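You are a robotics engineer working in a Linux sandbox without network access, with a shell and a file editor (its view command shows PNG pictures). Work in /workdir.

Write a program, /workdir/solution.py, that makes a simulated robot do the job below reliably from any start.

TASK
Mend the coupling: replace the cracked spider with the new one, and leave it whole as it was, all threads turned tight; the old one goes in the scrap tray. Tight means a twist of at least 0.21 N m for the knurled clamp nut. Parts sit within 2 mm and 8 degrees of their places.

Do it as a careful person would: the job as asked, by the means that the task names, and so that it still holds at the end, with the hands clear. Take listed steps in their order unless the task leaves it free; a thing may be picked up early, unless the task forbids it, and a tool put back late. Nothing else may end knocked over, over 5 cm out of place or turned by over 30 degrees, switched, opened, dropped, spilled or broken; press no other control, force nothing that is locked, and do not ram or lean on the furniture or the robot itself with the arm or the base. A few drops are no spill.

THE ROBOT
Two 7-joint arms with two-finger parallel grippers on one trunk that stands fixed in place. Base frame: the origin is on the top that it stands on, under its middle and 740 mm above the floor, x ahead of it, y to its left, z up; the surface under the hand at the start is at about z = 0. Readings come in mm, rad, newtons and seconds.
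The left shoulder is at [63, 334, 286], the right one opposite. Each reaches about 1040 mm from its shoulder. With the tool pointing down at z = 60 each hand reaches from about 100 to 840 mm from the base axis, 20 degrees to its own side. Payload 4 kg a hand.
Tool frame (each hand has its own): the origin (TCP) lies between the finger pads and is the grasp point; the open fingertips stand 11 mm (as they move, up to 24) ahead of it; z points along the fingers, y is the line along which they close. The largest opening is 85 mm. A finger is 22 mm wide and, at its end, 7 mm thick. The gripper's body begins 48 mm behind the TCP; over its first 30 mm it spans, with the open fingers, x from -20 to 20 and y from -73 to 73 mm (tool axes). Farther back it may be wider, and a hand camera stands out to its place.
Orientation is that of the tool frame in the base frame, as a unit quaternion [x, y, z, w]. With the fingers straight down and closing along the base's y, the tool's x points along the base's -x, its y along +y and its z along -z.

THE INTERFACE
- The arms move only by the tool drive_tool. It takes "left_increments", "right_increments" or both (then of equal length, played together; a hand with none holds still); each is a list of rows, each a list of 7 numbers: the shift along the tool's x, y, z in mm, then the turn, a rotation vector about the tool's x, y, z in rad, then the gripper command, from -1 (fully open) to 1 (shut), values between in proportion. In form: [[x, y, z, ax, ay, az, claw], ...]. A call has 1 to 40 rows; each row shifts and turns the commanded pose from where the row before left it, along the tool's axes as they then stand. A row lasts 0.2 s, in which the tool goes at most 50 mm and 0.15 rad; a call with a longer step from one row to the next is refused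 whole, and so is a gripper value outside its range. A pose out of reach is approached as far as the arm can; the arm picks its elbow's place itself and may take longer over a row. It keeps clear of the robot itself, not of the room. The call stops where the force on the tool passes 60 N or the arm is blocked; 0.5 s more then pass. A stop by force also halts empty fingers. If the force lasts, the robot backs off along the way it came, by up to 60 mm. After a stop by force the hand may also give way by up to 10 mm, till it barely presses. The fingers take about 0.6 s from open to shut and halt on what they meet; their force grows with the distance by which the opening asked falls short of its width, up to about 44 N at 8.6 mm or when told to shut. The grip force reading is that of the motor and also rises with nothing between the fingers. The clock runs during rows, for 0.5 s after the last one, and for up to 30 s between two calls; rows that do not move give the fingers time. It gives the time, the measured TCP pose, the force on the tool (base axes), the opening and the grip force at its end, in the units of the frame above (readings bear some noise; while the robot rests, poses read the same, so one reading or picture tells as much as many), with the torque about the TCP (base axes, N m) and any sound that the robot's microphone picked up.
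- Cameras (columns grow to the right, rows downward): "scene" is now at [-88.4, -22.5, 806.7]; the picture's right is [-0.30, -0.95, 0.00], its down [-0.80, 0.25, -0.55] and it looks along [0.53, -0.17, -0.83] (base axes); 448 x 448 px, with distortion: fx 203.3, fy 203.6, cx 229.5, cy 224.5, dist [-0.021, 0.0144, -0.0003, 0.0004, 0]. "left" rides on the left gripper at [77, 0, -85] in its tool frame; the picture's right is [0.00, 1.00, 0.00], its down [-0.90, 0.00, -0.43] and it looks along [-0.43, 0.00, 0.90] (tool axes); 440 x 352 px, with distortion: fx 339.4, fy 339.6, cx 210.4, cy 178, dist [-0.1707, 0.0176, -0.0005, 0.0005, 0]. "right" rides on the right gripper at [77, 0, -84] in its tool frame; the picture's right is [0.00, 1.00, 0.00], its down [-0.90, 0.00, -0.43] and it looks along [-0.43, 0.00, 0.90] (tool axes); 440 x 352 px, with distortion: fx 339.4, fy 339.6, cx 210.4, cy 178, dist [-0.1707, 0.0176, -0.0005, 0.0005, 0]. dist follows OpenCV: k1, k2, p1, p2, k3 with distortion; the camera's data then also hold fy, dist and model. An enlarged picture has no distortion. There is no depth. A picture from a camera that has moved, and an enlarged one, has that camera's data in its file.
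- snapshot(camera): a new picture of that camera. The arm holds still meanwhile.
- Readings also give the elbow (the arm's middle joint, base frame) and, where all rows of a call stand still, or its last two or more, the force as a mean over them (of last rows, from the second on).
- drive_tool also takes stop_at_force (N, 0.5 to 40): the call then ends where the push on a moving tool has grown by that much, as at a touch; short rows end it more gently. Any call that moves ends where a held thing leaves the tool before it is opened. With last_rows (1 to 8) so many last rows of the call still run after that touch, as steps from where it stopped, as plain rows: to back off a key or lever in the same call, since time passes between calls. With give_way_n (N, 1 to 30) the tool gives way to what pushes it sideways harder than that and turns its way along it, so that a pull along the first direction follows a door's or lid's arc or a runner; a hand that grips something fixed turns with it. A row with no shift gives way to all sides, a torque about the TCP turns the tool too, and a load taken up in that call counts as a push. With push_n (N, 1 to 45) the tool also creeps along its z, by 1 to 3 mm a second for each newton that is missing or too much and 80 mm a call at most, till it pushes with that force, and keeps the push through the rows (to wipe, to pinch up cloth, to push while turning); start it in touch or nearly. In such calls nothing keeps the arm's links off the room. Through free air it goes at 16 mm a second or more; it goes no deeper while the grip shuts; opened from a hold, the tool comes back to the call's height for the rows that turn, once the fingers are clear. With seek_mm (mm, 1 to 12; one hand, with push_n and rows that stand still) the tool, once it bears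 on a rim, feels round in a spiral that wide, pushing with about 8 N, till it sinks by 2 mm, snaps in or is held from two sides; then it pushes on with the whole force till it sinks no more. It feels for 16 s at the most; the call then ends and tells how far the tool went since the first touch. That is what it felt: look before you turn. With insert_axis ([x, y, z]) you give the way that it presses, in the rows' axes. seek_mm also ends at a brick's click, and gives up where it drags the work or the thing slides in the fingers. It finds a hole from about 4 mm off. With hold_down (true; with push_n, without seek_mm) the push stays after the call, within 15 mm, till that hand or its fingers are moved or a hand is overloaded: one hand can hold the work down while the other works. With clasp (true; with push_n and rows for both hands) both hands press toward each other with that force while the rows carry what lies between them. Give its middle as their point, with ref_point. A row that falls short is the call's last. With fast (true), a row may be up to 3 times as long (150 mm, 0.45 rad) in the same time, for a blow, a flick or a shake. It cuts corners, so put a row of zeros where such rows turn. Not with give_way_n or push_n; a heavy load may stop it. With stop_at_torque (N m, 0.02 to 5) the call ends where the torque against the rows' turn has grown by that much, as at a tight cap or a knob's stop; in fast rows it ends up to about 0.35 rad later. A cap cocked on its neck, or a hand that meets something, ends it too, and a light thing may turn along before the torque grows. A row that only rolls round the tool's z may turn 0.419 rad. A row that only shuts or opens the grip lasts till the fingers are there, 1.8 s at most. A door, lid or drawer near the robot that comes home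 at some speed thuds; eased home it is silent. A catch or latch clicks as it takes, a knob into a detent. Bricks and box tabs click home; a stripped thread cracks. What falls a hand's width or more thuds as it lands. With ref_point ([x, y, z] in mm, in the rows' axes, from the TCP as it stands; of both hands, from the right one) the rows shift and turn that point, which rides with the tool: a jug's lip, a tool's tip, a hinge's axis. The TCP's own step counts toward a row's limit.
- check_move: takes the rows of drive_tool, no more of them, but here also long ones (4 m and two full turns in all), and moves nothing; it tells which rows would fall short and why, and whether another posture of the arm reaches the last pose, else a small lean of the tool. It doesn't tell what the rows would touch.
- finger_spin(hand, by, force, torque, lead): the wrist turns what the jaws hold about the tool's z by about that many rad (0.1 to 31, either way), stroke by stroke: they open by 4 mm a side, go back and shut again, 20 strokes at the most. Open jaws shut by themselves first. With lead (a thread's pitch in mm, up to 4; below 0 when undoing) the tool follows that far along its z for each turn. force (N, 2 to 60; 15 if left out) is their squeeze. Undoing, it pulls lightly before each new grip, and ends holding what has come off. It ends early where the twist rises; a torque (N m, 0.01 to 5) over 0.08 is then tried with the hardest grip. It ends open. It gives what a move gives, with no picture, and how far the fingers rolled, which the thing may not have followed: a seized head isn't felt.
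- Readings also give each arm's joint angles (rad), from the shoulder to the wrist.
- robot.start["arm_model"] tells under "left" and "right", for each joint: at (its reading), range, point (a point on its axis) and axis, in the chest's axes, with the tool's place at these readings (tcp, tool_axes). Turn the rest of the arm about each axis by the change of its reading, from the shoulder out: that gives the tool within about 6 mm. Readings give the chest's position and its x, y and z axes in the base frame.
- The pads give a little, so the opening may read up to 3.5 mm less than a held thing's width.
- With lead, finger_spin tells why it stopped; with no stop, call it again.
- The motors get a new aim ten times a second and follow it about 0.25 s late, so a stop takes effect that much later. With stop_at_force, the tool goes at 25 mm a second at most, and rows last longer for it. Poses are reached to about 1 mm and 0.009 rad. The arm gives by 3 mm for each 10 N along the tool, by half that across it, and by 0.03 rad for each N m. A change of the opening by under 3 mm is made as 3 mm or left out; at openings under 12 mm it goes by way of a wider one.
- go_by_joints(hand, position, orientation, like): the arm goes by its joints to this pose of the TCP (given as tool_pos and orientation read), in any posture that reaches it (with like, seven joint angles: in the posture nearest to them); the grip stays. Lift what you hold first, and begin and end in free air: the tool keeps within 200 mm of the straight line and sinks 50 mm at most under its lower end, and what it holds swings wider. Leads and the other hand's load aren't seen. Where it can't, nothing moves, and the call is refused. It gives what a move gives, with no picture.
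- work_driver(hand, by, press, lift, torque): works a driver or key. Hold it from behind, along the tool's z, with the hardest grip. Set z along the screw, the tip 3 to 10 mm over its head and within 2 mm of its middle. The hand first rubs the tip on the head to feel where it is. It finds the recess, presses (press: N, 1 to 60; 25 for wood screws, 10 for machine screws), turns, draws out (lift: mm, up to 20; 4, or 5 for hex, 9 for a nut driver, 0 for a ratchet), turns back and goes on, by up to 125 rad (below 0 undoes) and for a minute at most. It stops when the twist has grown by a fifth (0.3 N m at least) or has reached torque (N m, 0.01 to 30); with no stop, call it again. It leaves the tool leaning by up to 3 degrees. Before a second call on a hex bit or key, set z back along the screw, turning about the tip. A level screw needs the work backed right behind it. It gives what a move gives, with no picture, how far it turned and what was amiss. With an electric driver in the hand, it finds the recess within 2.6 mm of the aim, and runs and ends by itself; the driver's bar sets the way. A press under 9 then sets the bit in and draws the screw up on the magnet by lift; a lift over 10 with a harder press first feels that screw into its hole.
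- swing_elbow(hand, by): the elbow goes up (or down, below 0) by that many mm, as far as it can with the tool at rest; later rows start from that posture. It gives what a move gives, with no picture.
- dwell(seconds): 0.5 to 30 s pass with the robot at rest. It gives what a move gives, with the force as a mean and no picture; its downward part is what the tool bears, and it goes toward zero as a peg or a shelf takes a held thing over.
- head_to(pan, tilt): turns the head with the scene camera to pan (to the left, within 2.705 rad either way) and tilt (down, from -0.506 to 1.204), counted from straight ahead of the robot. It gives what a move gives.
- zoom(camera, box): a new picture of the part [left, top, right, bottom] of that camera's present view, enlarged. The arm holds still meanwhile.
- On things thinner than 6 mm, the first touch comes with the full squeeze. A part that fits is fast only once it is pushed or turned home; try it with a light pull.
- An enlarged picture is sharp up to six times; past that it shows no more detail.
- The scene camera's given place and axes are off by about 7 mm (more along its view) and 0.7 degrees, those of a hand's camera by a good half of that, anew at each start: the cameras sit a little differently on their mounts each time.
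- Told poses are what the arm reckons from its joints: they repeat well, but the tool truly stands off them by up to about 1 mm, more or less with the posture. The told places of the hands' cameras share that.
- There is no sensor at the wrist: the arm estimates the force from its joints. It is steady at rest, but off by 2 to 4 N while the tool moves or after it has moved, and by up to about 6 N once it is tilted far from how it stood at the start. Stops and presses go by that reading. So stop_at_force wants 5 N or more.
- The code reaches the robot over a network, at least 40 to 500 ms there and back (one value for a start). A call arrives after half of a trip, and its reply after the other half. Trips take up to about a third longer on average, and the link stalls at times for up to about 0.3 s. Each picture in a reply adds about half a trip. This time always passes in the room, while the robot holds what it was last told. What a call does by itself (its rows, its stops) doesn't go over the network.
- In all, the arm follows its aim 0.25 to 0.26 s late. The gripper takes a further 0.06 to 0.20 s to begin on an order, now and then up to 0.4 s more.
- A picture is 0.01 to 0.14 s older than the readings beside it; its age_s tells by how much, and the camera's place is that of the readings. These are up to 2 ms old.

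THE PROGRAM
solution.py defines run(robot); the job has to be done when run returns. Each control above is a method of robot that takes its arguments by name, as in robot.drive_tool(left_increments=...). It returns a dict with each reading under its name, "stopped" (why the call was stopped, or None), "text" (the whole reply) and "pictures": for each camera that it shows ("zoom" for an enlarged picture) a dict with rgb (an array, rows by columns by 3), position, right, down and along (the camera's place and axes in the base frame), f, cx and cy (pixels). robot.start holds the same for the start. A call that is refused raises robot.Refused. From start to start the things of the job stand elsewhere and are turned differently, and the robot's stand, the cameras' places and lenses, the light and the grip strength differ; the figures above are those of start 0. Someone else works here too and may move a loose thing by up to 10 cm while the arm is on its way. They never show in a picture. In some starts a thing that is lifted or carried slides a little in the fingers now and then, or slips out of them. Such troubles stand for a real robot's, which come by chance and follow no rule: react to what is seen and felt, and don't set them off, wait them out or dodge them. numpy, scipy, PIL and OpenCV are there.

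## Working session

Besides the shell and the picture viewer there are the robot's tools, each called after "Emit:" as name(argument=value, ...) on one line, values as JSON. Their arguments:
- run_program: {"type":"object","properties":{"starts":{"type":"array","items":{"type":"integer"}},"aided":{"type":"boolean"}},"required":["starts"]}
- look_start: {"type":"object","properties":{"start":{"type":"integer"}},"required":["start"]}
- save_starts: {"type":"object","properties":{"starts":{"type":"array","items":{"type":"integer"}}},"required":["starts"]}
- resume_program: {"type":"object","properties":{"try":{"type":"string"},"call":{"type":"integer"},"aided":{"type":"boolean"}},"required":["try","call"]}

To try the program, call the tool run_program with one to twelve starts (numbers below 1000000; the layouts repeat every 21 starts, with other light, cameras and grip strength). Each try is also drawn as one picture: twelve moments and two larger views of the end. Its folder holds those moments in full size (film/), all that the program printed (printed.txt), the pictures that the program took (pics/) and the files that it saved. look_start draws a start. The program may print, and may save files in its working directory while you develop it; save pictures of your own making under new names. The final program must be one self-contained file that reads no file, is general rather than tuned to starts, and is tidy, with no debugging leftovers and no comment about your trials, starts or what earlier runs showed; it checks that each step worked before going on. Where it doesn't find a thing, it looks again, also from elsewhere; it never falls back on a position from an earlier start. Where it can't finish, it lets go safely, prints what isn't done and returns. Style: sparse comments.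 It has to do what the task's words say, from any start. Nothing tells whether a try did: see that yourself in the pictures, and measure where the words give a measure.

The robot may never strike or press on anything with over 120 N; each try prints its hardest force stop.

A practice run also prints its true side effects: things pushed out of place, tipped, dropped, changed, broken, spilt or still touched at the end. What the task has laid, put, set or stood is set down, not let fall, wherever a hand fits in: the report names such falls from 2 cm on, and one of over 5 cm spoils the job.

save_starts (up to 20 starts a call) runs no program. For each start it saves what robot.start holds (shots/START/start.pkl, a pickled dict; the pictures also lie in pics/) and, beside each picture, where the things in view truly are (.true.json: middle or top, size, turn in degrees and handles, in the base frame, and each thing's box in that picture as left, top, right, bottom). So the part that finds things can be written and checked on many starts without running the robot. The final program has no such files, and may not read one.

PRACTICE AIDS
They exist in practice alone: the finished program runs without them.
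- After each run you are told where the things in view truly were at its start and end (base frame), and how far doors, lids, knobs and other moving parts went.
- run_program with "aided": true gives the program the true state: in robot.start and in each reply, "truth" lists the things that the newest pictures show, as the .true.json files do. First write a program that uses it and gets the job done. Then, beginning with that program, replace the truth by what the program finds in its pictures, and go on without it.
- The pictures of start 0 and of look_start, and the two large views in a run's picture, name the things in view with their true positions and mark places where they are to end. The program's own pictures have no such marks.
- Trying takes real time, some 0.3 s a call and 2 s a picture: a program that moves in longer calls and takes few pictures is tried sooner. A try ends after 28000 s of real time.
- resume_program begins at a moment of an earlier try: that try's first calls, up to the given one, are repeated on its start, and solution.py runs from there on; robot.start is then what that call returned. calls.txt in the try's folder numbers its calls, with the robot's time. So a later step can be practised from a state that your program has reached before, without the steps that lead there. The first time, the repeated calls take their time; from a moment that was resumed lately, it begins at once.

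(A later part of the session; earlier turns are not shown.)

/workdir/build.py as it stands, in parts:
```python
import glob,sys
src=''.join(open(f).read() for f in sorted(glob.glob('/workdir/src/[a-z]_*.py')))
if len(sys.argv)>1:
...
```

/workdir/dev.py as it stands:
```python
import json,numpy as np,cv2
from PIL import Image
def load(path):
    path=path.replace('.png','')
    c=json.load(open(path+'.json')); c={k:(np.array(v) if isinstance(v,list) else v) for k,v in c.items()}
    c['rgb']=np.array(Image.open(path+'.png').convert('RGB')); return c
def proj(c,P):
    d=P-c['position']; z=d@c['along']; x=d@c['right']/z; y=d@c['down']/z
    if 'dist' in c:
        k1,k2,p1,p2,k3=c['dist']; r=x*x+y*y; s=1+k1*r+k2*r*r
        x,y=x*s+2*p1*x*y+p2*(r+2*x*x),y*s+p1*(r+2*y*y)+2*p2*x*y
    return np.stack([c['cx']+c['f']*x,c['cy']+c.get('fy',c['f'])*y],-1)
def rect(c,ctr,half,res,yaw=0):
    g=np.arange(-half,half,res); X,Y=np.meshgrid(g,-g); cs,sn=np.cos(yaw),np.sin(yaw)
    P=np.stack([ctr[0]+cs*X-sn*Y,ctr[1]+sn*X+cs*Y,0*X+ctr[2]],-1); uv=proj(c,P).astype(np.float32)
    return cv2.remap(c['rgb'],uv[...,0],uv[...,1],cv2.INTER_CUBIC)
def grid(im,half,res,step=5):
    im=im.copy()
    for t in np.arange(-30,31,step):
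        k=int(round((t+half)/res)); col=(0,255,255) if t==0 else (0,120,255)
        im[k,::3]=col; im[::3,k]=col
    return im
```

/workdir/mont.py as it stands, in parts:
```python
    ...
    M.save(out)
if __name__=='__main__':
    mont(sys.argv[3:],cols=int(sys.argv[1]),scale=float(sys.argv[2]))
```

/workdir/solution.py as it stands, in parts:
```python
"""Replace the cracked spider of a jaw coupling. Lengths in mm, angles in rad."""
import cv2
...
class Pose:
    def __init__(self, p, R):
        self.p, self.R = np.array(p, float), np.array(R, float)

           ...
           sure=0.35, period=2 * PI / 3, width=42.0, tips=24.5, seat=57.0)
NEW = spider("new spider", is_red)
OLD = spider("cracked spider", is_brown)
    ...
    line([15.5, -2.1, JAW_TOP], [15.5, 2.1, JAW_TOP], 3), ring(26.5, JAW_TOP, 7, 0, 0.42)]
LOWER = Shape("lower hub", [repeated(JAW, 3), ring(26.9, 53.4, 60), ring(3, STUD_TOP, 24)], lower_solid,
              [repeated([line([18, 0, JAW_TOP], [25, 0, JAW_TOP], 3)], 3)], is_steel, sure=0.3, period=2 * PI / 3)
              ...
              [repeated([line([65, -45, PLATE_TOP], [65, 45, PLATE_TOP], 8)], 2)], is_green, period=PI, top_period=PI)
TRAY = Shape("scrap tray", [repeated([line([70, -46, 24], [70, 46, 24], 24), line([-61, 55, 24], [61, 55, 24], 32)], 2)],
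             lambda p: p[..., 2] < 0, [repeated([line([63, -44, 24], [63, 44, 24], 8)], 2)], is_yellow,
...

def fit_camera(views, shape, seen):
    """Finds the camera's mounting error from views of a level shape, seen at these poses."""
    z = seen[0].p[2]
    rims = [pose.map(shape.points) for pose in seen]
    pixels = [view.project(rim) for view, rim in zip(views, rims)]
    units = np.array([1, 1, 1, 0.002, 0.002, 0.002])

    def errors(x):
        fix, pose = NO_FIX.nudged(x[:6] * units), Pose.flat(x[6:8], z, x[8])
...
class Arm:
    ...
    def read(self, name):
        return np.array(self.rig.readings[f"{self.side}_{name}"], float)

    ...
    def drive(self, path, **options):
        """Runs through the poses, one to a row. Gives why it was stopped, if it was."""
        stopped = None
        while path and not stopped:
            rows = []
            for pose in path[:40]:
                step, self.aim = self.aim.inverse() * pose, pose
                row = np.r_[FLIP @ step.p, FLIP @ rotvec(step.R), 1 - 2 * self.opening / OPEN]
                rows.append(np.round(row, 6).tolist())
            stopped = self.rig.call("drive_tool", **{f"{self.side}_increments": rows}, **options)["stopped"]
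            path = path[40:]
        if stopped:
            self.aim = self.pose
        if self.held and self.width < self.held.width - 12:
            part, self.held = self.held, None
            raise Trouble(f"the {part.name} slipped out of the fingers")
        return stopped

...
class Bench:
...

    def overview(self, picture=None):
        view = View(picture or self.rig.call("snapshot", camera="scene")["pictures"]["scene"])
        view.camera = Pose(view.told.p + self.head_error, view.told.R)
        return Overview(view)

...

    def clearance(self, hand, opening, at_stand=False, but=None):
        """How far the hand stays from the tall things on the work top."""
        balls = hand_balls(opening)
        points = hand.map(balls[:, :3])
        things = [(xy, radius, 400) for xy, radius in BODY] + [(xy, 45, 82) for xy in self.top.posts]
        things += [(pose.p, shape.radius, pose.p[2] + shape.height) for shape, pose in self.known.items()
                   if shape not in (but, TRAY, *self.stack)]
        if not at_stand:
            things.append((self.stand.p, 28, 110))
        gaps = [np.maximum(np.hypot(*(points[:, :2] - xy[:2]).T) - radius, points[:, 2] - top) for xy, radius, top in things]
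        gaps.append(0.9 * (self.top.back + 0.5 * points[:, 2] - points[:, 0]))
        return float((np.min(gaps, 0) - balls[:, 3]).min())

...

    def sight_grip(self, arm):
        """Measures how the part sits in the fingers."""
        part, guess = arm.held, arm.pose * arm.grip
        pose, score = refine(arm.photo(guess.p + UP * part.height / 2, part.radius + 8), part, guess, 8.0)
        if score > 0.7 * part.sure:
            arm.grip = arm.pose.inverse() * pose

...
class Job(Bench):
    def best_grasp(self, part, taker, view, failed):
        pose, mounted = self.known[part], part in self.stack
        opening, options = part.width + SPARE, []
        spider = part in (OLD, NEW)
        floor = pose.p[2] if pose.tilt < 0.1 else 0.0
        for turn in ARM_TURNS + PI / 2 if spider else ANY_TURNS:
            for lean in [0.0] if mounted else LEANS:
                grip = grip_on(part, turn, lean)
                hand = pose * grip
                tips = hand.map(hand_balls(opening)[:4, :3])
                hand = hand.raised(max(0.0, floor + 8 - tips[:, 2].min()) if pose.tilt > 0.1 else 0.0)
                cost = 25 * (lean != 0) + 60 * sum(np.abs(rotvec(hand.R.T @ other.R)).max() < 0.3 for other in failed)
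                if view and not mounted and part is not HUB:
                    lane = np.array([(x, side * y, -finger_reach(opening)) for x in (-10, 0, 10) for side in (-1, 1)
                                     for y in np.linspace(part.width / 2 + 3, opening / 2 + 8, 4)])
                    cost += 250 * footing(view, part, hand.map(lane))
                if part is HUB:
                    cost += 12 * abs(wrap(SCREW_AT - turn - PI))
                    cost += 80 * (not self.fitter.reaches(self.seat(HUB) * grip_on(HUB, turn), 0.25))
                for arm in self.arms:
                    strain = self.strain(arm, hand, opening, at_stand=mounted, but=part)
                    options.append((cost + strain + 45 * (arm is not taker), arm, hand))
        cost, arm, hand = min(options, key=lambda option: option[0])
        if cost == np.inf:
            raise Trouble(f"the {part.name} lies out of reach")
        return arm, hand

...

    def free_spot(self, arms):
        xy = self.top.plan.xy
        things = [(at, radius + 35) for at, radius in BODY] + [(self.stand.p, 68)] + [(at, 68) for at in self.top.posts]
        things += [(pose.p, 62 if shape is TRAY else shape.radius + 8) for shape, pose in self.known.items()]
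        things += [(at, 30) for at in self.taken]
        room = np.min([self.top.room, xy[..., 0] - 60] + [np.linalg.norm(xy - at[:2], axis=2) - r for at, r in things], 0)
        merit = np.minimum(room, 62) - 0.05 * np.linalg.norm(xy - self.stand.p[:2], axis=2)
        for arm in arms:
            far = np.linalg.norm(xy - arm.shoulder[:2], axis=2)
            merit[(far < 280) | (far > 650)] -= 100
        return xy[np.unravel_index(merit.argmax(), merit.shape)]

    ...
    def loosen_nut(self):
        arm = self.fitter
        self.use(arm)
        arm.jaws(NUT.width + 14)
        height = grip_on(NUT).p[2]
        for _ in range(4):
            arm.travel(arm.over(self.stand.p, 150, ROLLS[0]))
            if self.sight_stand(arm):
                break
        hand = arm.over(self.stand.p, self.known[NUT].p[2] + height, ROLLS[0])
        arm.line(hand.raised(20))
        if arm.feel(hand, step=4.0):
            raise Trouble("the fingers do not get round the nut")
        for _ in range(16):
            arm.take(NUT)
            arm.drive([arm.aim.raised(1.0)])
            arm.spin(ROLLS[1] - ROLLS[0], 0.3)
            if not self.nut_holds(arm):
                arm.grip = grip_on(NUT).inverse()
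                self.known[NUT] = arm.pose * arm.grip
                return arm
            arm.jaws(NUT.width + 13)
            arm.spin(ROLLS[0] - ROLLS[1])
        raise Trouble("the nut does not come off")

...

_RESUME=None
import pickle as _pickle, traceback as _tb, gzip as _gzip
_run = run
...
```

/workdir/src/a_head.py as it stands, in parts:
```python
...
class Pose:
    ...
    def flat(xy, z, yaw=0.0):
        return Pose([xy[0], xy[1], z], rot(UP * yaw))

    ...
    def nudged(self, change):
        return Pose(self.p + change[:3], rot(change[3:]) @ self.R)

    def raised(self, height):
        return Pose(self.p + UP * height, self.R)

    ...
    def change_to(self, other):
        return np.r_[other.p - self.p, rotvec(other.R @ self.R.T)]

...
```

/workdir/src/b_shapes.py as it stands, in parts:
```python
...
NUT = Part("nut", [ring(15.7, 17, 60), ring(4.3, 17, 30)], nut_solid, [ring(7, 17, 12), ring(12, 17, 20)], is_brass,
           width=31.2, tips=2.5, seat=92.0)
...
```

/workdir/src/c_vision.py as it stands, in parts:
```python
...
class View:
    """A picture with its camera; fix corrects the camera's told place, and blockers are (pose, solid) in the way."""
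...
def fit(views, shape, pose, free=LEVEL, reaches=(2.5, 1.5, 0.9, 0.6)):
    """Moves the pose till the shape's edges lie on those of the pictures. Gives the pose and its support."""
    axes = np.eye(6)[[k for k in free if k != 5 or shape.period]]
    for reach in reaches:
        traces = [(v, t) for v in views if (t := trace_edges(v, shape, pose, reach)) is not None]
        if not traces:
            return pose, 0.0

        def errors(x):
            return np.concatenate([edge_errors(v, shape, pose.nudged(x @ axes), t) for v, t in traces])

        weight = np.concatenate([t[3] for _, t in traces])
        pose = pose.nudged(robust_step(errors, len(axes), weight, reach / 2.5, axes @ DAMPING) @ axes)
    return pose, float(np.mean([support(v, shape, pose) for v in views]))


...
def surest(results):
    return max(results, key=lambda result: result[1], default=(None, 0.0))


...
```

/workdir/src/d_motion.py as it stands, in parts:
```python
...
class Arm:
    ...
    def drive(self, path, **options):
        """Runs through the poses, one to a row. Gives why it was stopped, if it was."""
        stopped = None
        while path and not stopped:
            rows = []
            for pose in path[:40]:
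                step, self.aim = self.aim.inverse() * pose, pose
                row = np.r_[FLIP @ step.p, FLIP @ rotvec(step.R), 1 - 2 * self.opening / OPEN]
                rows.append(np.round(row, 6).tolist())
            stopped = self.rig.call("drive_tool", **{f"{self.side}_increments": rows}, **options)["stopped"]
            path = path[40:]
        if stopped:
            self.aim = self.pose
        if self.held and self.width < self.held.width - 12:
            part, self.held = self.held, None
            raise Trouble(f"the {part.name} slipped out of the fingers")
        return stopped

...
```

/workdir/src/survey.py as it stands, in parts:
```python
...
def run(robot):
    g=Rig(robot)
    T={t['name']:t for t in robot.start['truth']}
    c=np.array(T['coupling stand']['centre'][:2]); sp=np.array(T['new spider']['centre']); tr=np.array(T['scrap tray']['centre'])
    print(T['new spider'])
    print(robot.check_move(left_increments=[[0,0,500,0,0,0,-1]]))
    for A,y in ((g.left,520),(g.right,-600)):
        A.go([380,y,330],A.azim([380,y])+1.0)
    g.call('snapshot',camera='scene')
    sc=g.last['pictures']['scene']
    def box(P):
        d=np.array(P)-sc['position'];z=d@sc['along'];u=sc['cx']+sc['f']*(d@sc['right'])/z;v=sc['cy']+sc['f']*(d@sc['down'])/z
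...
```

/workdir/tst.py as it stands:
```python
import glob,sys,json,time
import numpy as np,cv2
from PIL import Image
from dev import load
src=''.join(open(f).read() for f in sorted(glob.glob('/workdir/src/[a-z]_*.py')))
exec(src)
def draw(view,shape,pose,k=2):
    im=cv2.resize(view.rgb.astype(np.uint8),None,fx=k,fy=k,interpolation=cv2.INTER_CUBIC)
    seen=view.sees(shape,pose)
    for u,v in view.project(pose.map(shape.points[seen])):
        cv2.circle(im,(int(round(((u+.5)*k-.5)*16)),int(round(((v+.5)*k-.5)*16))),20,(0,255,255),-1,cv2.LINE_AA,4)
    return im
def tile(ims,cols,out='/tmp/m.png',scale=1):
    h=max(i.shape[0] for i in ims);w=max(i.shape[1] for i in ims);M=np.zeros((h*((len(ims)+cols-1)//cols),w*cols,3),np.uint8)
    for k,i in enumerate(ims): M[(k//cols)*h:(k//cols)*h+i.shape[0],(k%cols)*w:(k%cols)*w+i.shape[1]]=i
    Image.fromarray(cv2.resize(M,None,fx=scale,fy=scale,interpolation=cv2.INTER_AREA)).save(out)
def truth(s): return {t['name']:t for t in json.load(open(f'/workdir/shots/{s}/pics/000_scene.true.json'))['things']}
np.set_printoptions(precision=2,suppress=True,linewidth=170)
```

View /workdir/runs/009_start0/film.png

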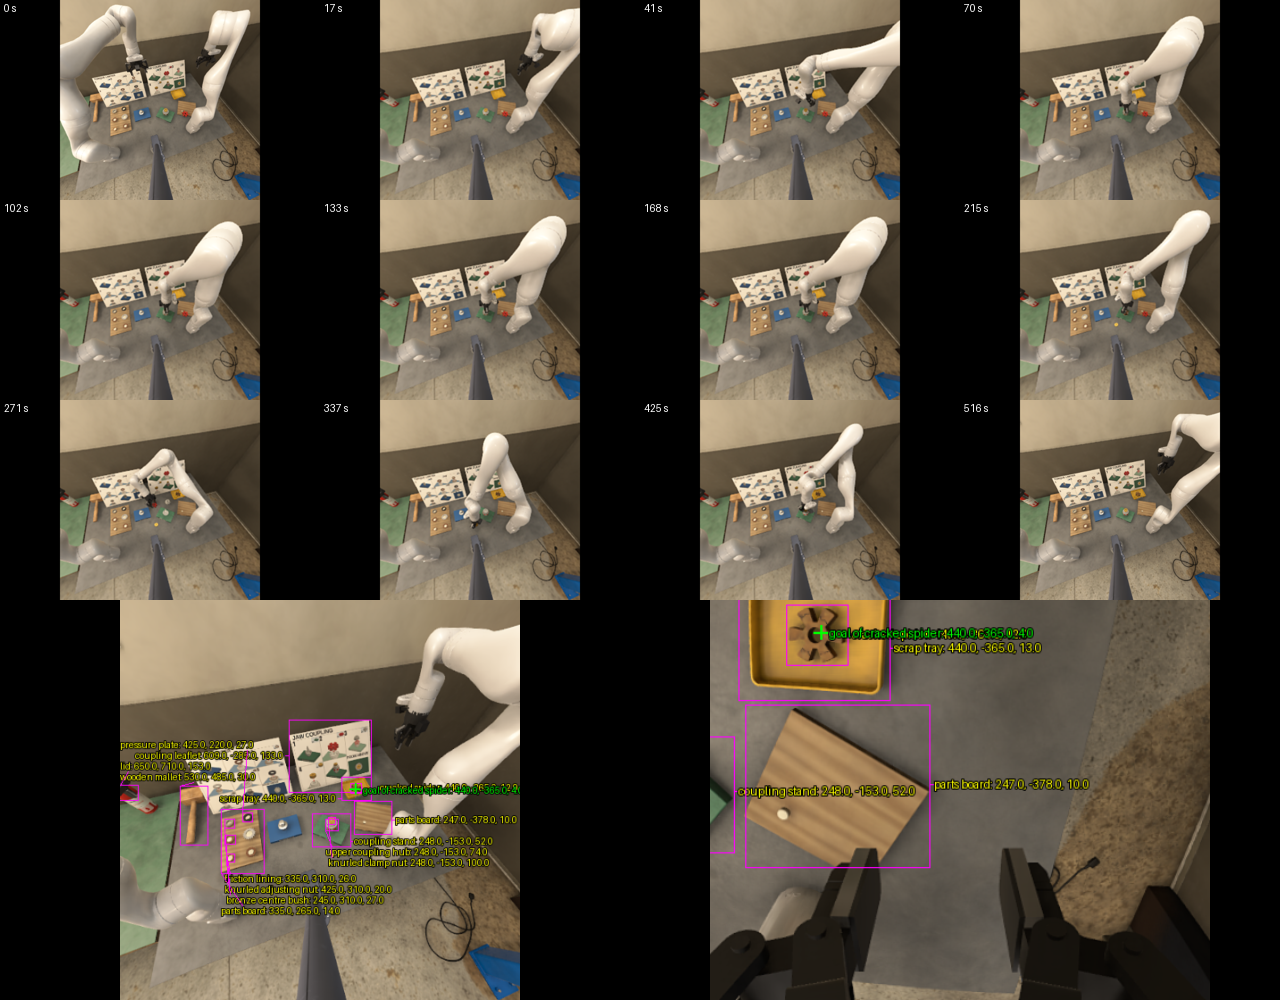

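```bash
cd /workdir && ls -la runs/009_start0 && cat > replay.py <<'E'
"""replay.py RUN [cur] [from] [to]: trace a recorded run, with its own code or (cur) the current one."""
import sys,gzip,pickle,glob,functools,time
import numpy as np
np.set_printoptions(precision=1,suppress=True,linewidth=200)
def load_log(run): return pickle.load(gzip.open(f'/workdir/runs/{run}/rec.pkl.gz'))
class End(BaseException): pass
def code(run,cur):
    if cur: return ''.join(open(f).read() for f in sorted(glob.glob('/workdir/src/[a-z]_*.py')))
    return open(f'/workdir/runs/{run}/solution.py').read().split('\n_RESUME=')[0]
def replay(run,cur=False,lo=0,hi=10**9,calls=False,hook=None,quiet=False):
    log=load_log(run); G={'__name__':'sol'}; exec(compile(code(run,cur),'sol','exec'),G)
    class Robot:
        class Refused(Exception): pass
        start=log[0][2]; n=0
        def __getattr__(s,name):
            def call(**k):
                Robot.n+=1
                if Robot.n>=len(log) or Robot.n>hi: raise End('end')
                was,k0,r=log[Robot.n]
                if was!=name: raise End(f'diverged at {Robot.n}: {was} vs {name}')
                if name=='drive_tool':
                    key=[x for x in k0 if 'incre' in x][0]; h=key.split('_')[0]
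                    if key not in k or abs(len(k[key])-len(k0[key]))>2: raise End(f'diverged at {Robot.n}: rows')
                    if calls or r['stopped']:
                        a=np.array(k0[key]); ex=[l for l in r['text'].split('\n') if not l.startswith(('clock','left_','right_','chest','head','stopped'))]
                        say(f"    {h[0]} n{len(a)} d{a[:,:3].sum(0)} r{a[:,5].sum():.2f} -> {np.array(r[h+'_tool_pos'])} F{np.array(r[h+'_force'])} T{r[h+'_ft_torque'][2]} w{r[h+'_width']} {(r['stopped'] or '')[:75]} {str(ex)[:120] if ex else ''}")
                return r
            return call
    def say(t):
        if lo<=Robot.n and not quiet: print(f"{Robot.n:3d} {log[min(Robot.n,len(log)-1)][2].get('clock',0) or 0:5.0f}",t)
    Pose=G['Pose']
    def f(x):
        if isinstance(x,Pose): return f"{x.p} y{np.degrees(x.yaw):.1f} t{np.degrees(x.tilt):.1f}"
        if isinstance(x,(G['Shape'],)): return x.name
        if isinstance(x,G['Arm']): return x.side
        if isinstance(x,(float,np.floating)): return f'{x:.2f}'
        if isinstance(x,(tuple,list)): return '('+', '.join(f(y) for y in x[:4])+')'
        if isinstance(x,np.ndarray): return str(x) if x.size<5 else '[..]'
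        if isinstance(x,(bool,np.bool_,int,str)) or x is None: return str(x)
        return '_'
    names={'nut':'clamp nut','hub':'upper coupling hub','new spider':'new spider','cracked spider':'cracked spider','stand':'coupling stand','lower hub':'coupling stand','scrap tray':'scrap tray'}
    def true(shape):
        for t in log[Robot.n][2].get('truth',[]):
            if names.get(shape.name,'?') in t['name']: return f" TRUE {t.get('centre')} y{t['yaw']} t{t.get('tilt')}"
        return ''
    depth=[0]
    def trace_fn(name):
        fn=G[name]
        def w(*a,**k):
            depth[0]+=1
            try: r=fn(*a,**k)
            finally: depth[0]-=1
            if not depth[0]:
                sh=[x for x in a if isinstance(x,G['Shape'])]
                say(f"  {name} {sh[0].name if sh else ''} -> {f(r)}{true(sh[0]) if sh else ''}")
                if hook: hook(G,Robot.n,name,a,r,log)
            return r
        G[name]=w
    for n in ('refine','locate','rated','fit_camera','refine_held'):
        if n in G: trace_fn(n)
    skip={'seat','clearance','strain','arm_for','overview','guesses','search','park','use','face','__init__','work','attempt'}
    def trace_m(cls,name):
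        fn=getattr(cls,name)
        def w(s,*a,**k):
            if name in ('best_grasp','free_spot','twist','nut_holds','nut_gap'):
                r=fn(s,*a,**k); say(f"  {name} -> {f(r)}"); return r
            if not name.startswith('sight'): say(f"{name} {' '.join(f(x) for x in a)}")
            try: r=fn(s,*a,**k)
            except G['Trouble'] as e:
                if not getattr(e,'told',0): say(f"!!! TROUBLE in {name}: {e}"); e.told=1
                raise
            if name=='sight_grip': say(f"  grip {f(a[0].grip)}")
            if name=='survey': say(f"  stand {f(s.stand)} hub_turn {np.degrees(s.hub_turn):.0f} head {s.head_error} back {s.top.back}")
            G['_job']=s
            return r
        setattr(cls,name,w)
    for c in ('Bench','Handling','Job'):
        if c in G:
            for n,v in list(vars(G[c]).items()):
                if callable(v) and n not in skip and not isinstance(v,staticmethod): trace_m(G[c],n)
    try: G['run'](Robot())
    except End as e:
        if not quiet: print(e)
    return G,log
if __name__=='__main__':
    a=sys.argv[1:]; n=[int(x) for x in a[1:] if x.isdigit()]
    replay(a[0],'cur' in a,*(n or [0]),calls='calls' in a)
E
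time python3 replay.py 009_start0
```

```text
total 21000
drwxr-xr-x  4 agent agent     4096 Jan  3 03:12 .
drwxr-xr-x 15 agent agent     4096 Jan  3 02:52 ..
-rw-r--r--  1 agent agent     6455 Jan  1  1970 calls.txt
drwxr-xr-x  2 agent agent     4096 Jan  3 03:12 film
-rw-r--r--  1 agent agent  1109469 Jan  1  1970 film.png
drwxr-xr-x  2 agent agent     4096 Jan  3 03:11 pics
-rw-r--r--  1 agent agent       22 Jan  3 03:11 printed.txt
-rw-r--r--  1 agent agent 20305059 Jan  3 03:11 rec.pkl.gz
-rw-r--r--  1 agent agent    55960 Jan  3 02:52 solution.py
  0     0 survey 
  2     6 find_stand right
  4     0   locate stand -> ([ 252.3 -155.5    0. ] y46.6 t0.0, 0.44) TRUE [248.0, -153.0, 52.0] y-133.0 t0
  8     0   locate stand -> ([ 251.7 -154.1    0. ] y48.3 t0.0, 0.57) TRUE [248.0, -153.0, 52.0] y-133.0 t0
  8     0 calibrate right
 10     0   locate nut -> ([ 250.6 -152.6   92. ] y0.0 t0.0, 0.58) TRUE [248.0, -153.0, 100.0] y-133.0 t0
 12     0   locate nut -> ([ 247.3 -150.    92. ] y0.0 t0.0, 0.47) TRUE [248.0, -153.0, 100.0] y-133.0 t0
 14     0   locate nut -> ([ 245.4 -152.5   92. ] y0.0 t0.0, 0.48) TRUE [248.0, -153.0, 100.0] y-133.0 t0
 16     0   locate nut -> ([ 247.6 -156.1   92. ] y0.0 t0.0, 0.43) TRUE [248.0, -153.0, 100.0] y-133.0 t0
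 18     0   locate nut -> ([ 246.4 -155.9   92. ] y0.0 t0.0, 0.62) TRUE [248.0, -153.0, 100.0] y-133.0 t0
 18     0   fit_camera nut -> ([ 3.5 -2.3 -7.6] y-0.2 t0.3, [ 247.7 -153.    92. ] y0.0 t0.0, 0.92) TRUE [248.0, -153.0, 100.0] y-133.0 t0
 19     0   rated stand -> ([ 247.3 -153.4    0. ] y47.5 t0.0, 0.76) TRUE [248.0, -153.0, 52.0] y-133.0 t0
 19     0   stand [ 247.7 -153.     0. ] y-132.5 t0.0 hub_turn -300 head [-0.8  4.   0. ] back 512.0
 19     0 take_nut_off 
 19     0 loosen_nut 
 22     0   refine nut -> ([ 247.7 -152.8   92. ] y-102.5 t0.0, 0.99) TRUE [248.0, -153.0, 100.0] y-133.0 t0
 29    64   nut_holds -> True
 36    80   nut_holds -> True
 43    95   nut_holds -> True
 50   111   nut_holds -> True
 57   127   nut_holds -> True
 64   143   nut_holds -> True
 71   159   nut_holds -> True
 77   173   nut_holds -> False
 77   173 lift right
 79   176 set_aside right
 79   176   free_spot -> [179. -42.]
 79   176 set_down right ([179. -42.   0.] y0.0 t0.0, [179. -42.   0.] y15.0 t0.0, [179. -42.   0.] y30.0 t0.0, [179. -42.   0.] y45.0 t0.0) _
 82   184     r n8 d[ 0.  0. 13.] r0.00 -> [179.4 -42.   26. ] F[-0.5 -0.3 -0.2] T0.03 w31.2 stopped in row 6 (right hand): the force on the tool changed by as much as  ["right joints allow a turn about the tool's z of: [5.411, -3.316]"]
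 84   186 take_hub_off 
 84   186 pick hub right
 84   186   best_grasp -> (right, [ 247.7 -152.8  103.6] y-162.5 t0.0)
 87     0   refine hub -> ([ 247.7 -153.1   57. ] y-73.6 t0.0, 0.79) TRUE [248.0, -153.0, 75.0] y-73.0 t0
 87     0   best_grasp -> (right, [ 247.7 -153.1  103.6] y-163.6 t0.0)
 90   197 lift right
 92   202 set_aside right
 92   202   free_spot -> [ 374. -219.]
 92   202 set_down right ([ 374. -219.    0.] y0.0 t0.0, [ 374. -219.    0.] y15.0 t0.0, [ 374. -219.    0.] y30.0 t0.0, [ 374. -219.    0.] y45.0 t0.0) _
 95   209     r n8 d[ 0.  0. 13.] r0.00 -> [ 373.2 -219.2   46.2] F[-0.4 -0.3  0.7] T0.04 w42.0 stopped in row 6 (right hand): the force on the tool changed by as much as  ["right joints allow a turn about the tool's z of: [4.014, -4.712]"]
 97   211 scrap_old_spider 
 97   211 fetch cracked spider right
 97   211 pick cracked spider right
 97   211   best_grasp -> (right, [ 247.7 -153.1   76.2] y-132.5 t0.0)
100     0   refine cracked spider -> ([ 247.8 -152.7   54. ] y-102.4 t0.0, 0.87) TRUE [248.0, -153.0, 62.0] y-133.0 t0
100     0   rated lower hub -> ([ 247.7 -152.8    0. ] y-132.4 t0.0, 0.70) TRUE [248.0, -153.0, 52.0] y-133.0 t0
100     0   best_grasp -> (right, [ 247.8 -152.7   76.2] y-132.4 t0.0)
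103   220 lift right
106     0   refine cracked spider -> ([ 247.6 -152.8  143.4] y-102.4 t0.3, 0.94) TRUE [247.0, -153.0, 151.0] y-133.0 t0
106     0   grip [ -0.2  -0.2 -22.2] y29.9 t0.0
106     0 find_tray right
108     0   locate scrap tray -> ([ 440.1 -365.8    0. ] y90.1 t0.0, 0.79) TRUE [440.0, -365.0, 13.0] y-90.0 t0
108     0 set_down right ([ 440.1 -365.8    4. ] y90.1 t0.0, [ 440.1 -365.8    4. ] y105.1 t0.0, [ 440.1 -365.8    4. ] y120.1 t0.0, [ 440.1 -365.8    4. ] y135.1 t0.0) _
111   237     r n8 d[ 0. -0. 13.] r0.00 -> [ 440.3 -365.3   26.8] F[-1.6  0.4  1.5] T-0.07 w56.0 stopped in row 6 (right hand): the force on the tool changed by as much as  ["right joints allow a turn about the tool's z of: [4.363, -4.189]"]
114     0   refine cracked spider -> ([ 439.9 -365.     4. ] y-149.8 t0.0, 0.94) TRUE [440.0, -365.0, 12.0] y-180.0 t0
114     0 fit_spider 
114     0 fit_part new spider [..]
114     0 fetch new spider right
114     0 pick new spider right
114     0 find new spider
117     0   locate new spider -> ([ 193.5 -330.7   12. ] y53.0 t0.0, 0.89) TRUE [193.0, -332.0, 20.0] y23.0 t0
119     0   refine new spider -> ([ 193.2 -331.7   12. ] y52.9 t0.0, 0.97) TRUE [193.0, -332.0, 20.0] y23.0 t0
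119     0   best_grasp -> (right, [ 198.  -329.6   37.1] y-157.1 t28.6)
122     0   refine new spider -> ([ 193.3 -331.9   12. ] y52.8 t0.0, 0.99) TRUE [193.0, -332.0, 20.0] y23.0 t0
122     0   best_grasp -> (right, [ 198.1 -329.9   37.1] y-157.2 t28.6)
125   259 lift right
128     0   refine new spider -> ([ 193.5 -331.7  140.1] y52.9 t0.2, 0.93) TRUE [192.0, -332.0, 148.0] y23.0 t0
128     0   grip [ -7.2   0.1 -24.7] y-149.8 t28.6
128     0 set_aside right right
128     0   free_spot -> [383. -78.]
128     0 set_down right ([383. -78.   0.] y0.0 t0.0, [383. -78.   0.] y15.0 t0.0, [383. -78.   0.] y30.0 t0.0, [383. -78.   0.] y45.0 t0.0) _
131   271     r n8 d[ 6.2 -0.  11.4] r0.00 -> [386.7 -74.6  25.8] F[-1.9  0.6  1.6] T0.1 w56.0 stopped in row 7 (right hand): the force on the tool changed by as much as  ["right joints allow a turn about the tool's z of: [4.014, -3.84]"]
133   273 pick new spider right
133   273   best_grasp -> (right, [383.  -78.   22.2] y-135.0 t0.0)
136     0   refine new spider -> ([382.3 -78.5   0. ] y75.1 t0.0, 0.99) TRUE [382.0, -79.0, 8.0] y45.0 t0
136     0   best_grasp -> (right, [382.3 -78.5  22.2] y-134.9 t0.0)
139   283 lift right
142     0   refine new spider -> ([382.6 -78.3 142.9] y75.3 t0.3, 0.98) TRUE [382.0, -79.0, 150.0] y45.0 t0
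142     0   grip [  0.5  -0.  -22.2] y-149.8 t0.0
142     0 slide_on right [..] 54.00
144     0   refine new spider -> ([ 223.4 -178.9  111.2] y77.8 t0.3, 0.98) TRUE [223.0, -179.0, 119.0] y47.0 t0
144     0   grip [  0.5  -0.1 -22.2] y-149.8 t0.0
145     0   refine lower hub -> ([ 247.9 -152.5    0. ] y-132.4 t0.0, 0.75) TRUE [248.0, -153.0, 52.0] y-133.0 t0
149   299     r n30 d[-0.   0.  57.2] r0.00 -> [ 248.1 -153.1   76.8] F[-1.3 -0.5  1.3] T-0.09 w56.0 stopped in row 30 (right hand): the force on the tool changed by as much as ["right joints allow a turn about the tool's z of: [4.538, -4.538]"]
152     0   refine new spider -> ([ 247.9 -153.2   54. ] y-102.5 t0.0, 0.87) TRUE [248.0, -154.0, 62.0] y47.0 t0
152     0   rated lower hub -> ([ 248.  -152.9    0. ] y-132.4 t0.0, 0.81) TRUE [248.0, -153.0, 52.0] y-133.0 t0
152     0 fit_hub 
152     0 fit_part hub (0.00)
152     0 fetch hub right
152     0 pick hub right
152     0   best_grasp -> (right, [ 374.  -219.    46.6] y180.0 t0.0)
155     0   refine hub -> ([ 373.2 -218.5    0. ] y-90.2 t0.0, 0.80) TRUE [373.0, -219.0, 18.0] y-89.0 t0
155     0   best_grasp -> (right, [ 373.2 -218.5   46.6] y179.8 t0.0)
158   311 lift right
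161     0   refine hub -> ([ 372.9 -218.3  118.6] y-90.2 t0.1, 0.79) TRUE [373.0, -218.0, 136.0] y-89.0 t0
161     0   grip [  0.6  -0.1 -46.6] y89.9 t0.0
161     0 slide_on right (0.00) 57.00
163     0   refine hub -> ([ 214.8 -163.   112.1] y-72.6 t0.2, 0.85) TRUE [215.0, -163.0, 130.0] y-72.0 t0
163     0   grip [  0.    0.  -46.6] y90.0 t0.0
164     0   refine new spider -> ([ 248. -153.   54.] y-102.7 t0.0, 0.78) TRUE [248.0, -154.0, 62.0] y47.0 t0
164     0   rated lower hub -> ([ 247.9 -152.7    0. ] y-132.4 t0.0, 0.80) TRUE [248.0, -153.0, 52.0] y-133.0 t0
168   327     r n29 d[ 0.   0.  54.2] r0.00 -> [ 247.9 -152.9  103.4] F[-1.5 -0.3  2.4] T-0.08 w42.0 stopped in row 29 (right hand): the force on the tool changed by as much as ["right joints allow a turn about the tool's z of: [4.363, -5.236]"]
171     0   refine hub -> ([ 248.  -152.4   57. ] y-72.8 t0.0, 0.77) TRUE [248.0, -153.0, 75.0] y-72.0 t0
171     0 fit_nut 
171     0 fetch nut right
171     0 pick nut right
171     0   best_grasp -> (right, [179.  -42.   25.8] y-135.0 t0.0)
174     0   refine nut -> ([179.  -41.1   0. ] y-45.0 t0.0, 1.00) TRUE [179.0, -41.0, 9.0] y-30.0 t0
174     0   best_grasp -> (right, [179.  -41.1  25.8] y-135.0 t0.0)
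177   340 lift right
180     0   refine nut -> ([178.3 -41.8 139.5] y-45.0 t0.2, 1.00) TRUE [178.0, -42.0, 148.0] y-30.0 t0
180     0   grip [  0.8   0.2 -25.8] y90.0 t0.0
180     0 slide_on right [..] 99.50
182     0   refine nut -> ([ 215.4 -163.   112. ] y-72.5 t0.1, 0.99) TRUE [215.0, -163.0, 120.0] y-58.0 t0
182     0   grip [  0.5   0.1 -25.8] y90.0 t0.0
183     0   refine hub -> ([ 247.7 -152.5   57. ] y-72.7 t0.0, 0.71) TRUE [248.0, -153.0, 75.0] y-72.0 t0
187   351     r n7 d[ 0.   0.  11.7] r0.00 -> [ 248.5 -152.9  125.4] F[-1.   0.3  0.9] T-0.05 w31.2 stopped in row 6 (right hand): the force on the tool changed by as much as  ["right joints allow a turn about the tool's z of: [2.618, -5.236]"]
218   410     r n17 d[0. 0. 0.] r5.05 -> [ 248.2 -153.2  121.1] F[-1.5  0.6  0.8] T-0.12 w31.2 stopped in row 3 (right hand): the torque grew by the amount asked; the com ["right joints allow a turn about the tool's z of: [6.283, -2.967]"]
246   459     r n17 d[0. 0. 0.] r5.05 -> [ 247.7 -152.5  117.1] F[-2.5  0.9  1.4] T-0.45 w31.2 stopped in row 17 (right hand): the torque grew by the amount asked; the co ["right joints allow a turn about the tool's z of: [2.443, -6.283]"]
253   469     r n17 d[0. 0. 0.] r5.05 -> [ 247.5 -153.4  117.3] F[-0.5  0.2 -0.5] T-0.45 w30.8 stopped in row 2 (right hand): the torque grew by the amount asked; the com ["right joints allow a turn about the tool's z of: [6.283, -2.269]"]
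260   476     r n17 d[0. 0. 0.] r5.05 -> [ 247.8 -153.2  116.4] F[-2.3  1.5  0.1] T-0.52 w30.8 stopped in row 2 (right hand): the torque grew by the amount asked; the com ["right joints allow a turn about the tool's z of: [6.283, -2.443]"]
281   494   twist -> 0.26
298   509   twist -> -0.09
300     0   refine nut -> ([ 247.9 -153.    92. ] y-102.4 t0.0, 0.93) TRUE [248.0, -153.0, 100.0] y-79.0 t0
real	0m12.155s
user	0m11.254s
sys	0m0.276s
```

```bash
cd /workdir && cat > /tmp/t2.py <<'E'
import sys; sys.path.insert(0,'/workdir')
from replay import *
run=sys.argv[1]; lo=int(sys.argv[2])
G,log=replay(run,quiet=True)
globals().update({k:v for k,v in G.items() if k not in('run',)})
job=G['_job']; arm=job.fitter; h=arm.side
prev=None
for n in range(lo,len(log)):
    name,k,r=log[n]
    t=[t for t in r.get('truth',[]) if 'clamp nut' in t['name']]
    ts=f"{t[0]['centre']} y{t[0]['yaw']} t{t[0]['tilt']}" if t else ''
    if name=='zoom':
        v=View(r['pictures']['zoom'],arm.fix)
        g=Pose.flat(job.stand.p,96)
        best=surest(fit([v],NUT,Pose.flat(job.stand.p,z),[2]) for z in (92,95,98))
        o=f'one {best[0].p[2]:.2f} {best[1]:.2f}'
        if prev is not None and prev[0]==n-2:
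            p,s=fit([v,prev[1]],NUT,best[0],[0,1,2]); o+=f' two {np.round(p.p,2).tolist()} {s:.2f}'
        prev=(n,v)
        print(n,'   zoom',o)
    elif name=='drive_tool' and h+'_increments' in k:
        a=np.array(k[h+'_increments'])
        if abs(a[:,5].sum())>0.01 and a[0,6]==1 or abs(a[:,5].sum()-.06)<.01: print(n,r['clock'],f"r{a[:,5].sum():.2f} z{r[h+'_tool_pos'][2]} F{r[h+'_force']} T{r[h+'_ft_torque'][2]} q7 {r[h+'_joint angles'][6]}",(r['stopped'] or '')[:18],ts)
E
python3 /tmp/t2.py 009_start0 187
```

```text
190 355.1 r2.08 z125.0 F[-0.2, -4.3, 4.8] T-0.02 q7 -2.208  [248.0, -153.0, 108.0] y-176.0 t0
192    zoom one 98.95 0.80
194    zoom one 99.00 0.84 two [247.65, -152.88, 99.08] 0.91
197 371.5 r5.05 z123.2 F[-1.7, -2.5, 1.3] T-0.09 q7 -2.225  [248.0, -153.0, 107.0] y-106.0 t0
199    zoom one 98.73 0.59
201    zoom one 97.91 0.63 two [247.47, -152.53, 98.38] 0.97
204 384.9 r5.05 z122.5 F[-2.3, -1.9, 1.1] T-0.05 q7 -2.264  [248.0, -153.0, 106.0] y-35.0 t0
206    zoom one 97.22 0.61
208    zoom one 96.84 0.88 two [247.48, -152.83, 97.23] 0.97
211 400.1 r5.05 z121.2 F[0.1, -2.7, 0.3] T0.08 q7 -2.147  [248.0, -153.0, 105.0] y36.0 t0
213    zoom one 96.29 0.60
215    zoom one 95.71 0.51 two [247.55, -152.53, 95.97] 0.97
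218 409.8 r5.05 z121.1 F[-1.5, 0.6, 0.8] T-0.12 q7 0.935 stopped in row 3 ( [248.0, -153.0, 104.0] y-6.0 t0
220    zoom one 95.68 0.93
222    zoom one 95.72 0.64 two [247.7, -152.61, 96.05] 0.92
225 419.1 r5.05 z120.4 F[-0.8, 3.0, 0.0] T-0.17 q7 -2.121  [248.0, -153.0, 103.0] y65.0 t0
227    zoom one 95.01 0.72
229    zoom one 94.68 0.85 two [247.55, -152.8, 94.96] 0.97
232 432.5 r5.05 z119.2 F[-1.6, 3.6, 0.4] T-0.13 q7 -2.187  [248.0, -153.0, 102.0] y135.0 t0
234    zoom one 94.18 0.82
236    zoom one 93.74 0.80 two [247.63, -152.75, 94.04] 0.96
239 445.7 r5.05 z117.7 F[-1.4, 0.9, -0.4] T-0.14 q7 -2.241  [248.0, -153.0, 101.0] y-155.0 t0
241    zoom one 93.33 0.67
243    zoom one 92.89 0.91 two [247.54, -152.79, 93.25] 0.96
246 458.9 r5.05 z117.1 F[-2.5, 0.9, 1.4] T-0.45 q7 -1.937 stopped in row 17  [248.0, -153.0, 100.0] y-76.0 t0
248    zoom one 92.35 0.56
250    zoom one 91.35 0.74 two [247.33, -152.66, 92.03] 0.98
253 468.8 r5.05 z117.3 F[-0.5, 0.2, -0.5] T-0.45 q7 1.354 stopped in row 2 ( [248.0, -153.0, 100.0] y-77.0 t0
255    zoom one 91.96 0.88
257    zoom one 91.86 0.67 two [247.97, -152.62, 91.86] 0.92
260 475.8 r5.05 z116.4 F[-2.3, 1.5, 0.1] T-0.52 q7 1.361 stopped in row 2 ( [248.0, -153.0, 100.0] y-78.0 t0
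262    zoom one 91.77 0.95
264    zoom one 91.86 0.86 two [247.95, -152.74, 91.8] 0.93
266 480.1 r0.06 z116.3 F[-0.7, -1.4, 0.1] T0.05 q7 1.422  [248.0, -153.0, 100.0] y-78.0 t0
267 480.9 r0.06 z116.2 F[-2.3, 1.0, 0.0] T0.21 q7 1.375  [248.0, -153.0, 100.0] y-78.0 t0
268 481.7 r0.06 z116.2 F[-0.5, 0.2, -0.6] T0.34 q7 1.333  [248.0, -153.0, 100.0] y-78.0 t0
269 482.6 r0.06 z116.2 F[-1.1, 0.8, -0.1] T0.37 q7 1.295  [248.0, -153.0, 100.0] y-78.0 t0
270 483.4 r0.06 z116.1 F[-0.1, 0.5, 0.6] T0.38 q7 1.246  [248.0, -153.0, 100.0] y-78.0 t0
271 484.2 r0.06 z116.0 F[-0.8, 0.3, 0.2] T0.26 q7 1.201  [248.0, -153.0, 100.0] y-78.0 t0
272 485.1 r0.06 z115.9 F[-1.0, 0.6, 0.7] T0.24 q7 1.154  [248.0, -153.0, 100.0] y-78.0 t0
273 485.9 r0.06 z115.9 F[-0.6, -1.5, 1.4] T0.34 q7 1.11  [248.0, -153.0, 100.0] y-78.0 t0
274 486.7 r0.06 z115.9 F[-1.1, -0.1, 0.3] T0.35 q7 1.073  [248.0, -153.0, 100.0] y-78.0 t0
275 487.6 r0.06 z115.8 F[-1.1, -1.1, 0.2] T0.45 q7 1.033  [248.0, -153.0, 100.0] y-78.0 t0
276 489.1 r0.06 z115.8 F[-0.8, 2.1, -0.2] T0.08 q7 0.984  [248.0, -153.0, 100.0] y-78.0 t0
277 490.1 r0.06 z115.8 F[-1.1, -0.9, 0.7] T0.15 q7 0.934  [248.0, -153.0, 100.0] y-78.0 t0
278 491.0 r0.06 z115.8 F[-1.3, -0.1, -0.5] T0.3 q7 0.892  [248.0, -153.0, 100.0] y-78.0 t0
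279 491.8 r0.06 z115.8 F[-2.2, 0.6, -0.7] T0.16 q7 0.848  [248.0, -153.0, 100.0] y-79.0 t0
280 492.7 r0.06 z115.9 F[-0.7, 1.1, 0.1] T0.15 q7 0.805  [248.0, -153.0, 100.0] y-79.0 t0
281 493.5 r0.06 z116.0 F[-1.1, 0.7, -0.4] T0.38 q7 0.763  [248.0, -153.0, 100.0] y-79.0 t0
283 496.1 r0.06 z115.8 F[-1.7, 0.3, -0.4] T-0.12 q7 0.716  [248.0, -153.0, 100.0] y-79.0 t0
284 497.0 r0.06 z115.8 F[-0.8, 0.2, -0.6] T-0.19 q7 0.675  [248.0, -153.0, 100.0] y-79.0 t0
285 497.8 r0.06 z115.5 F[-0.7, 0.3, -1.2] T-0.04 q7 0.628  [248.0, -153.0, 100.0] y-79.0 t0
286 498.6 r0.06 z116.4 F[-0.3, 0.7, 0.4] T-0.03 q7 0.586  [248.0, -153.0, 100.0] y-79.0 t0
287 499.5 r0.06 z116.3 F[0.0, 0.1, 0.8] T-0.05 q7 0.55  [248.0, -153.0, 100.0] y-79.0 t0
288 500.3 r0.06 z116.1 F[-0.8, 1.1, 1.2] T-0.2 q7 0.503  [248.0, -153.0, 100.0] y-79.0 t0
289 501.1 r0.06 z116.1 F[-1.3, 0.4, -1.1] T-0.04 q7 0.461  [248.0, -153.0, 100.0] y-79.0 t0
290 502.0 r0.06 z116.1 F[-0.6, 0.1, 0.3] T-0.21 q7 0.415  [248.0, -153.0, 100.0] y-79.0 t0
291 502.8 r0.06 z116.1 F[-1.0, 1.5, -0.5] T0.01 q7 0.374  [248.0, -153.0, 100.0] y-79.0 t0
292 503.6 r0.06 z116.0 F[-0.2, 0.8, -0.1] T-0.13 q7 0.333  [248.0, -153.0, 100.0] y-79.0 t0
293 504.5 r0.06 z115.9 F[-1.5, 0.7, 0.1] T-0.05 q7 0.291  [248.0, -153.0, 100.0] y-79.0 t0
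294 505.3 r0.06 z115.6 F[-0.7, 0.8, 0.2] T-0.07 q7 0.246  [248.0, -153.0, 100.0] y-79.0 t0
295 506.1 r0.06 z115.5 F[0.0, 1.9, -0.8] T-0.08 q7 0.204  [248.0, -153.0, 100.0] y-79.0 t0
296 507.0 r0.06 z116.4 F[-1.6, 0.5, -0.6] T-0.09 q7 0.164  [248.0, -153.0, 100.0] y-79.0 t0
297 507.8 r0.06 z116.0 F[-1.0, -0.4, -0.6] T-0.01 q7 0.12  [248.0, -153.0, 100.0] y-79.0 t0
298 508.6 r0.06 z115.9 F[-2.4, -0.2, -0.7] T-0.11 q7 0.073  [248.0, -153.0, 100.0] y-79.0 t0
300    zoom one 91.99 0.94
```

```bash
cd /workdir && cat > /tmp/t3.py <<'E'
import sys; sys.path.insert(0,'/workdir')
from replay import *
from tst import draw,tile
ims=[]
def hook(G,n,name,a,r,log):
    if name!='refine': return
    v,sh=a[0],a[1]; p0,s0=r
    o=f'{n} {sh.name[:9]:9s} {s0:.2f}'
    for free in ([0,1,2,5],G['FREE']):
        p,s=G['rated'](v,sh,p0,free)
        p2,s2=G['rated'](v,sh,p0.raised(3).nudged(np.r_[1.5,0,0,0,0,0]),free,(4,3,2.2,1.5,.9,.6))
        c=p0.change_to(p); c2=p0.change_to(p2)
        o+=f' | {np.round(c[:3],2).tolist()} {np.round(np.degrees(c[3:]),1).tolist()} {s:.2f} ({np.abs(c2-c)[:3].max():.1f})'
    print(o); ims.append(draw(v,sh,p0,1))
replay(sys.argv[1],quiet=True,hook=hook)
tile(ims,6,scale=.6)
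E
python3 /tmp/t3.py 009_start0
```

```text
22 nut       0.99 | [-0.05, -0.19, 0.34] [0.0, 0.0, 0.0] 0.99 (0.0) | [0.09, 0.03, 0.09] [0.3, -0.4, -0.0] 0.99 (0.0)
87 hub       0.79 | [-0.25, -0.01, -0.45] [0.0, 0.0, 0.4] 0.82 (0.0) | [-0.3, -0.03, -0.43] [-0.0, 0.1, 0.4] 0.80 (0.0)
100 cracked s 0.87 | [-0.09, -0.09, -0.25] [0.0, 0.0, 0.0] 0.88 (0.0) | [-0.13, -0.09, -0.28] [0.0, 0.2, -0.0] 0.88 (0.0)
106 cracked s 0.94 | [-0.27, -0.26, -0.48] [-0.0, -0.0, -0.0] 0.94 (0.0) | [-0.47, -0.35, -0.65] [-0.1, 0.5, -0.1] 0.95 (0.0)
114 cracked s 0.94 | [-0.09, 0.02, -0.2] [0.0, 0.0, 0.0] 0.94 (0.0) | [-0.09, 0.07, -0.21] [0.2, -0.0, -0.0] 0.93 (0.0)
119 new spide 0.97 | [-0.12, -0.01, -0.24] [0.0, 0.0, -0.0] 0.97 (0.0) | [-0.17, 0.04, -0.28] [0.2, 0.1, -0.1] 0.97 (0.0)
122 new spide 0.99 | [-0.48, -0.18, -0.48] [0.0, 0.0, 0.0] 1.00 (0.0) | [-0.64, -0.16, -0.58] [0.2, 0.2, -0.1] 1.00 (0.0)
128 new spide 0.93 | [-1.72, -0.7, -0.81] [0.0, 0.0, 0.0] 1.00 (0.0) | [-1.98, -0.67, -0.88] [0.3, 0.3, -0.3] 0.98 (0.0)
136 new spide 0.99 | [-0.1, -0.08, -0.26] [0.0, 0.0, -0.0] 0.99 (0.0) | [-0.11, -0.01, -0.24] [0.3, 0.1, -0.1] 0.99 (0.0)
142 new spide 0.98 | [-0.45, -0.39, -0.81] [0.0, -0.0, 0.1] 0.98 (0.0) | [-0.55, -0.41, -0.89] [0.1, 0.3, -0.0] 0.98 (0.0)
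144 new spide 0.98 | [-0.4, -0.39, -0.76] [0.0, -0.0, 0.0] 0.98 (0.0) | [-0.55, -0.43, -0.88] [0.1, 0.4, -0.1] 0.97 (0.0)
145 lower hub 0.75 | [-0.19, -0.04, -0.95] [0.0, 0.0, -0.0] 0.70 (0.0) | [0.01, 0.6, -0.62] [0.7, -0.1, -0.1] 0.77 (0.0)
152 new spide 0.87 | [-0.1, -0.08, -0.32] [0.0, 0.0, -0.0] 0.87 (0.0) | [-0.05, -0.07, -0.27] [-0.0, -0.2, 0.0] 0.87 (0.0)
155 hub       0.80 | [-0.42, 0.05, -0.84] [0.0, 0.0, -0.3] 0.80 (0.0) | [-0.52, 0.26, -0.71] [0.4, 0.4, -0.6] 0.81 (0.0)
161 hub       0.79 | [0.49, -0.09, 0.48] [0.0, 0.0, -0.4] 0.80 (0.1) | [-0.06, -0.18, 0.13] [-0.3, 0.5, 0.0] 0.80 (0.0)
163 hub       0.85 | [0.5, 0.01, 0.64] [0.0, -0.0, 0.0] 0.93 (0.0) | [0.07, 0.07, 0.39] [0.2, 0.4, -0.1] 0.88 (0.0)
164 new spide 0.78 | [0.11, 0.03, 0.46] [0.0, 0.0, 0.0] 0.78 (0.0) | [0.08, -0.13, 0.33] [-0.6, -0.3, 0.1] 0.85 (0.0)
171 hub       0.77 | [-0.72, -0.02, -1.05] [0.0, 0.0, 0.4] 0.81 (0.0) | [-0.74, -0.0, -0.81] [0.0, 0.4, 0.3] 0.82 (0.8)
174 nut       1.00 | [-0.39, -0.34, -0.96] [0.0, 0.0, 0.0] 1.00 (0.0) | [-0.44, -0.16, -0.92] [0.5, 0.2, 0.0] 1.00 (0.0)
180 nut       1.00 | [-0.21, -0.18, -0.33] [0.0, 0.0, 0.0] 1.00 (0.0) | [-0.26, -0.38, -0.4] [-0.6, 0.0, -0.0] 1.00 (0.0)
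182 nut       0.99 | [-0.12, -0.02, -0.13] [0.0, 0.0, 0.0] 0.99 (0.0) | [-0.42, -0.29, -0.46] [-0.7, 0.1, -0.0] 0.98 (0.0)
183 hub       0.71 | [-0.19, -0.03, -0.45] [0.0, 0.0, 0.5] 0.75 (0.3) | [0.74, -0.17, -0.37] [-0.1, -1.9, -0.8] 0.76 (0.1)
300 nut       0.93 | [-0.06, -0.23, -0.38] [0.0, 0.0, 0.0] 0.93 (0.0) | [-0.14, -0.14, -0.3] [0.2, 0.3, -0.0] 0.94 (0.0)
```

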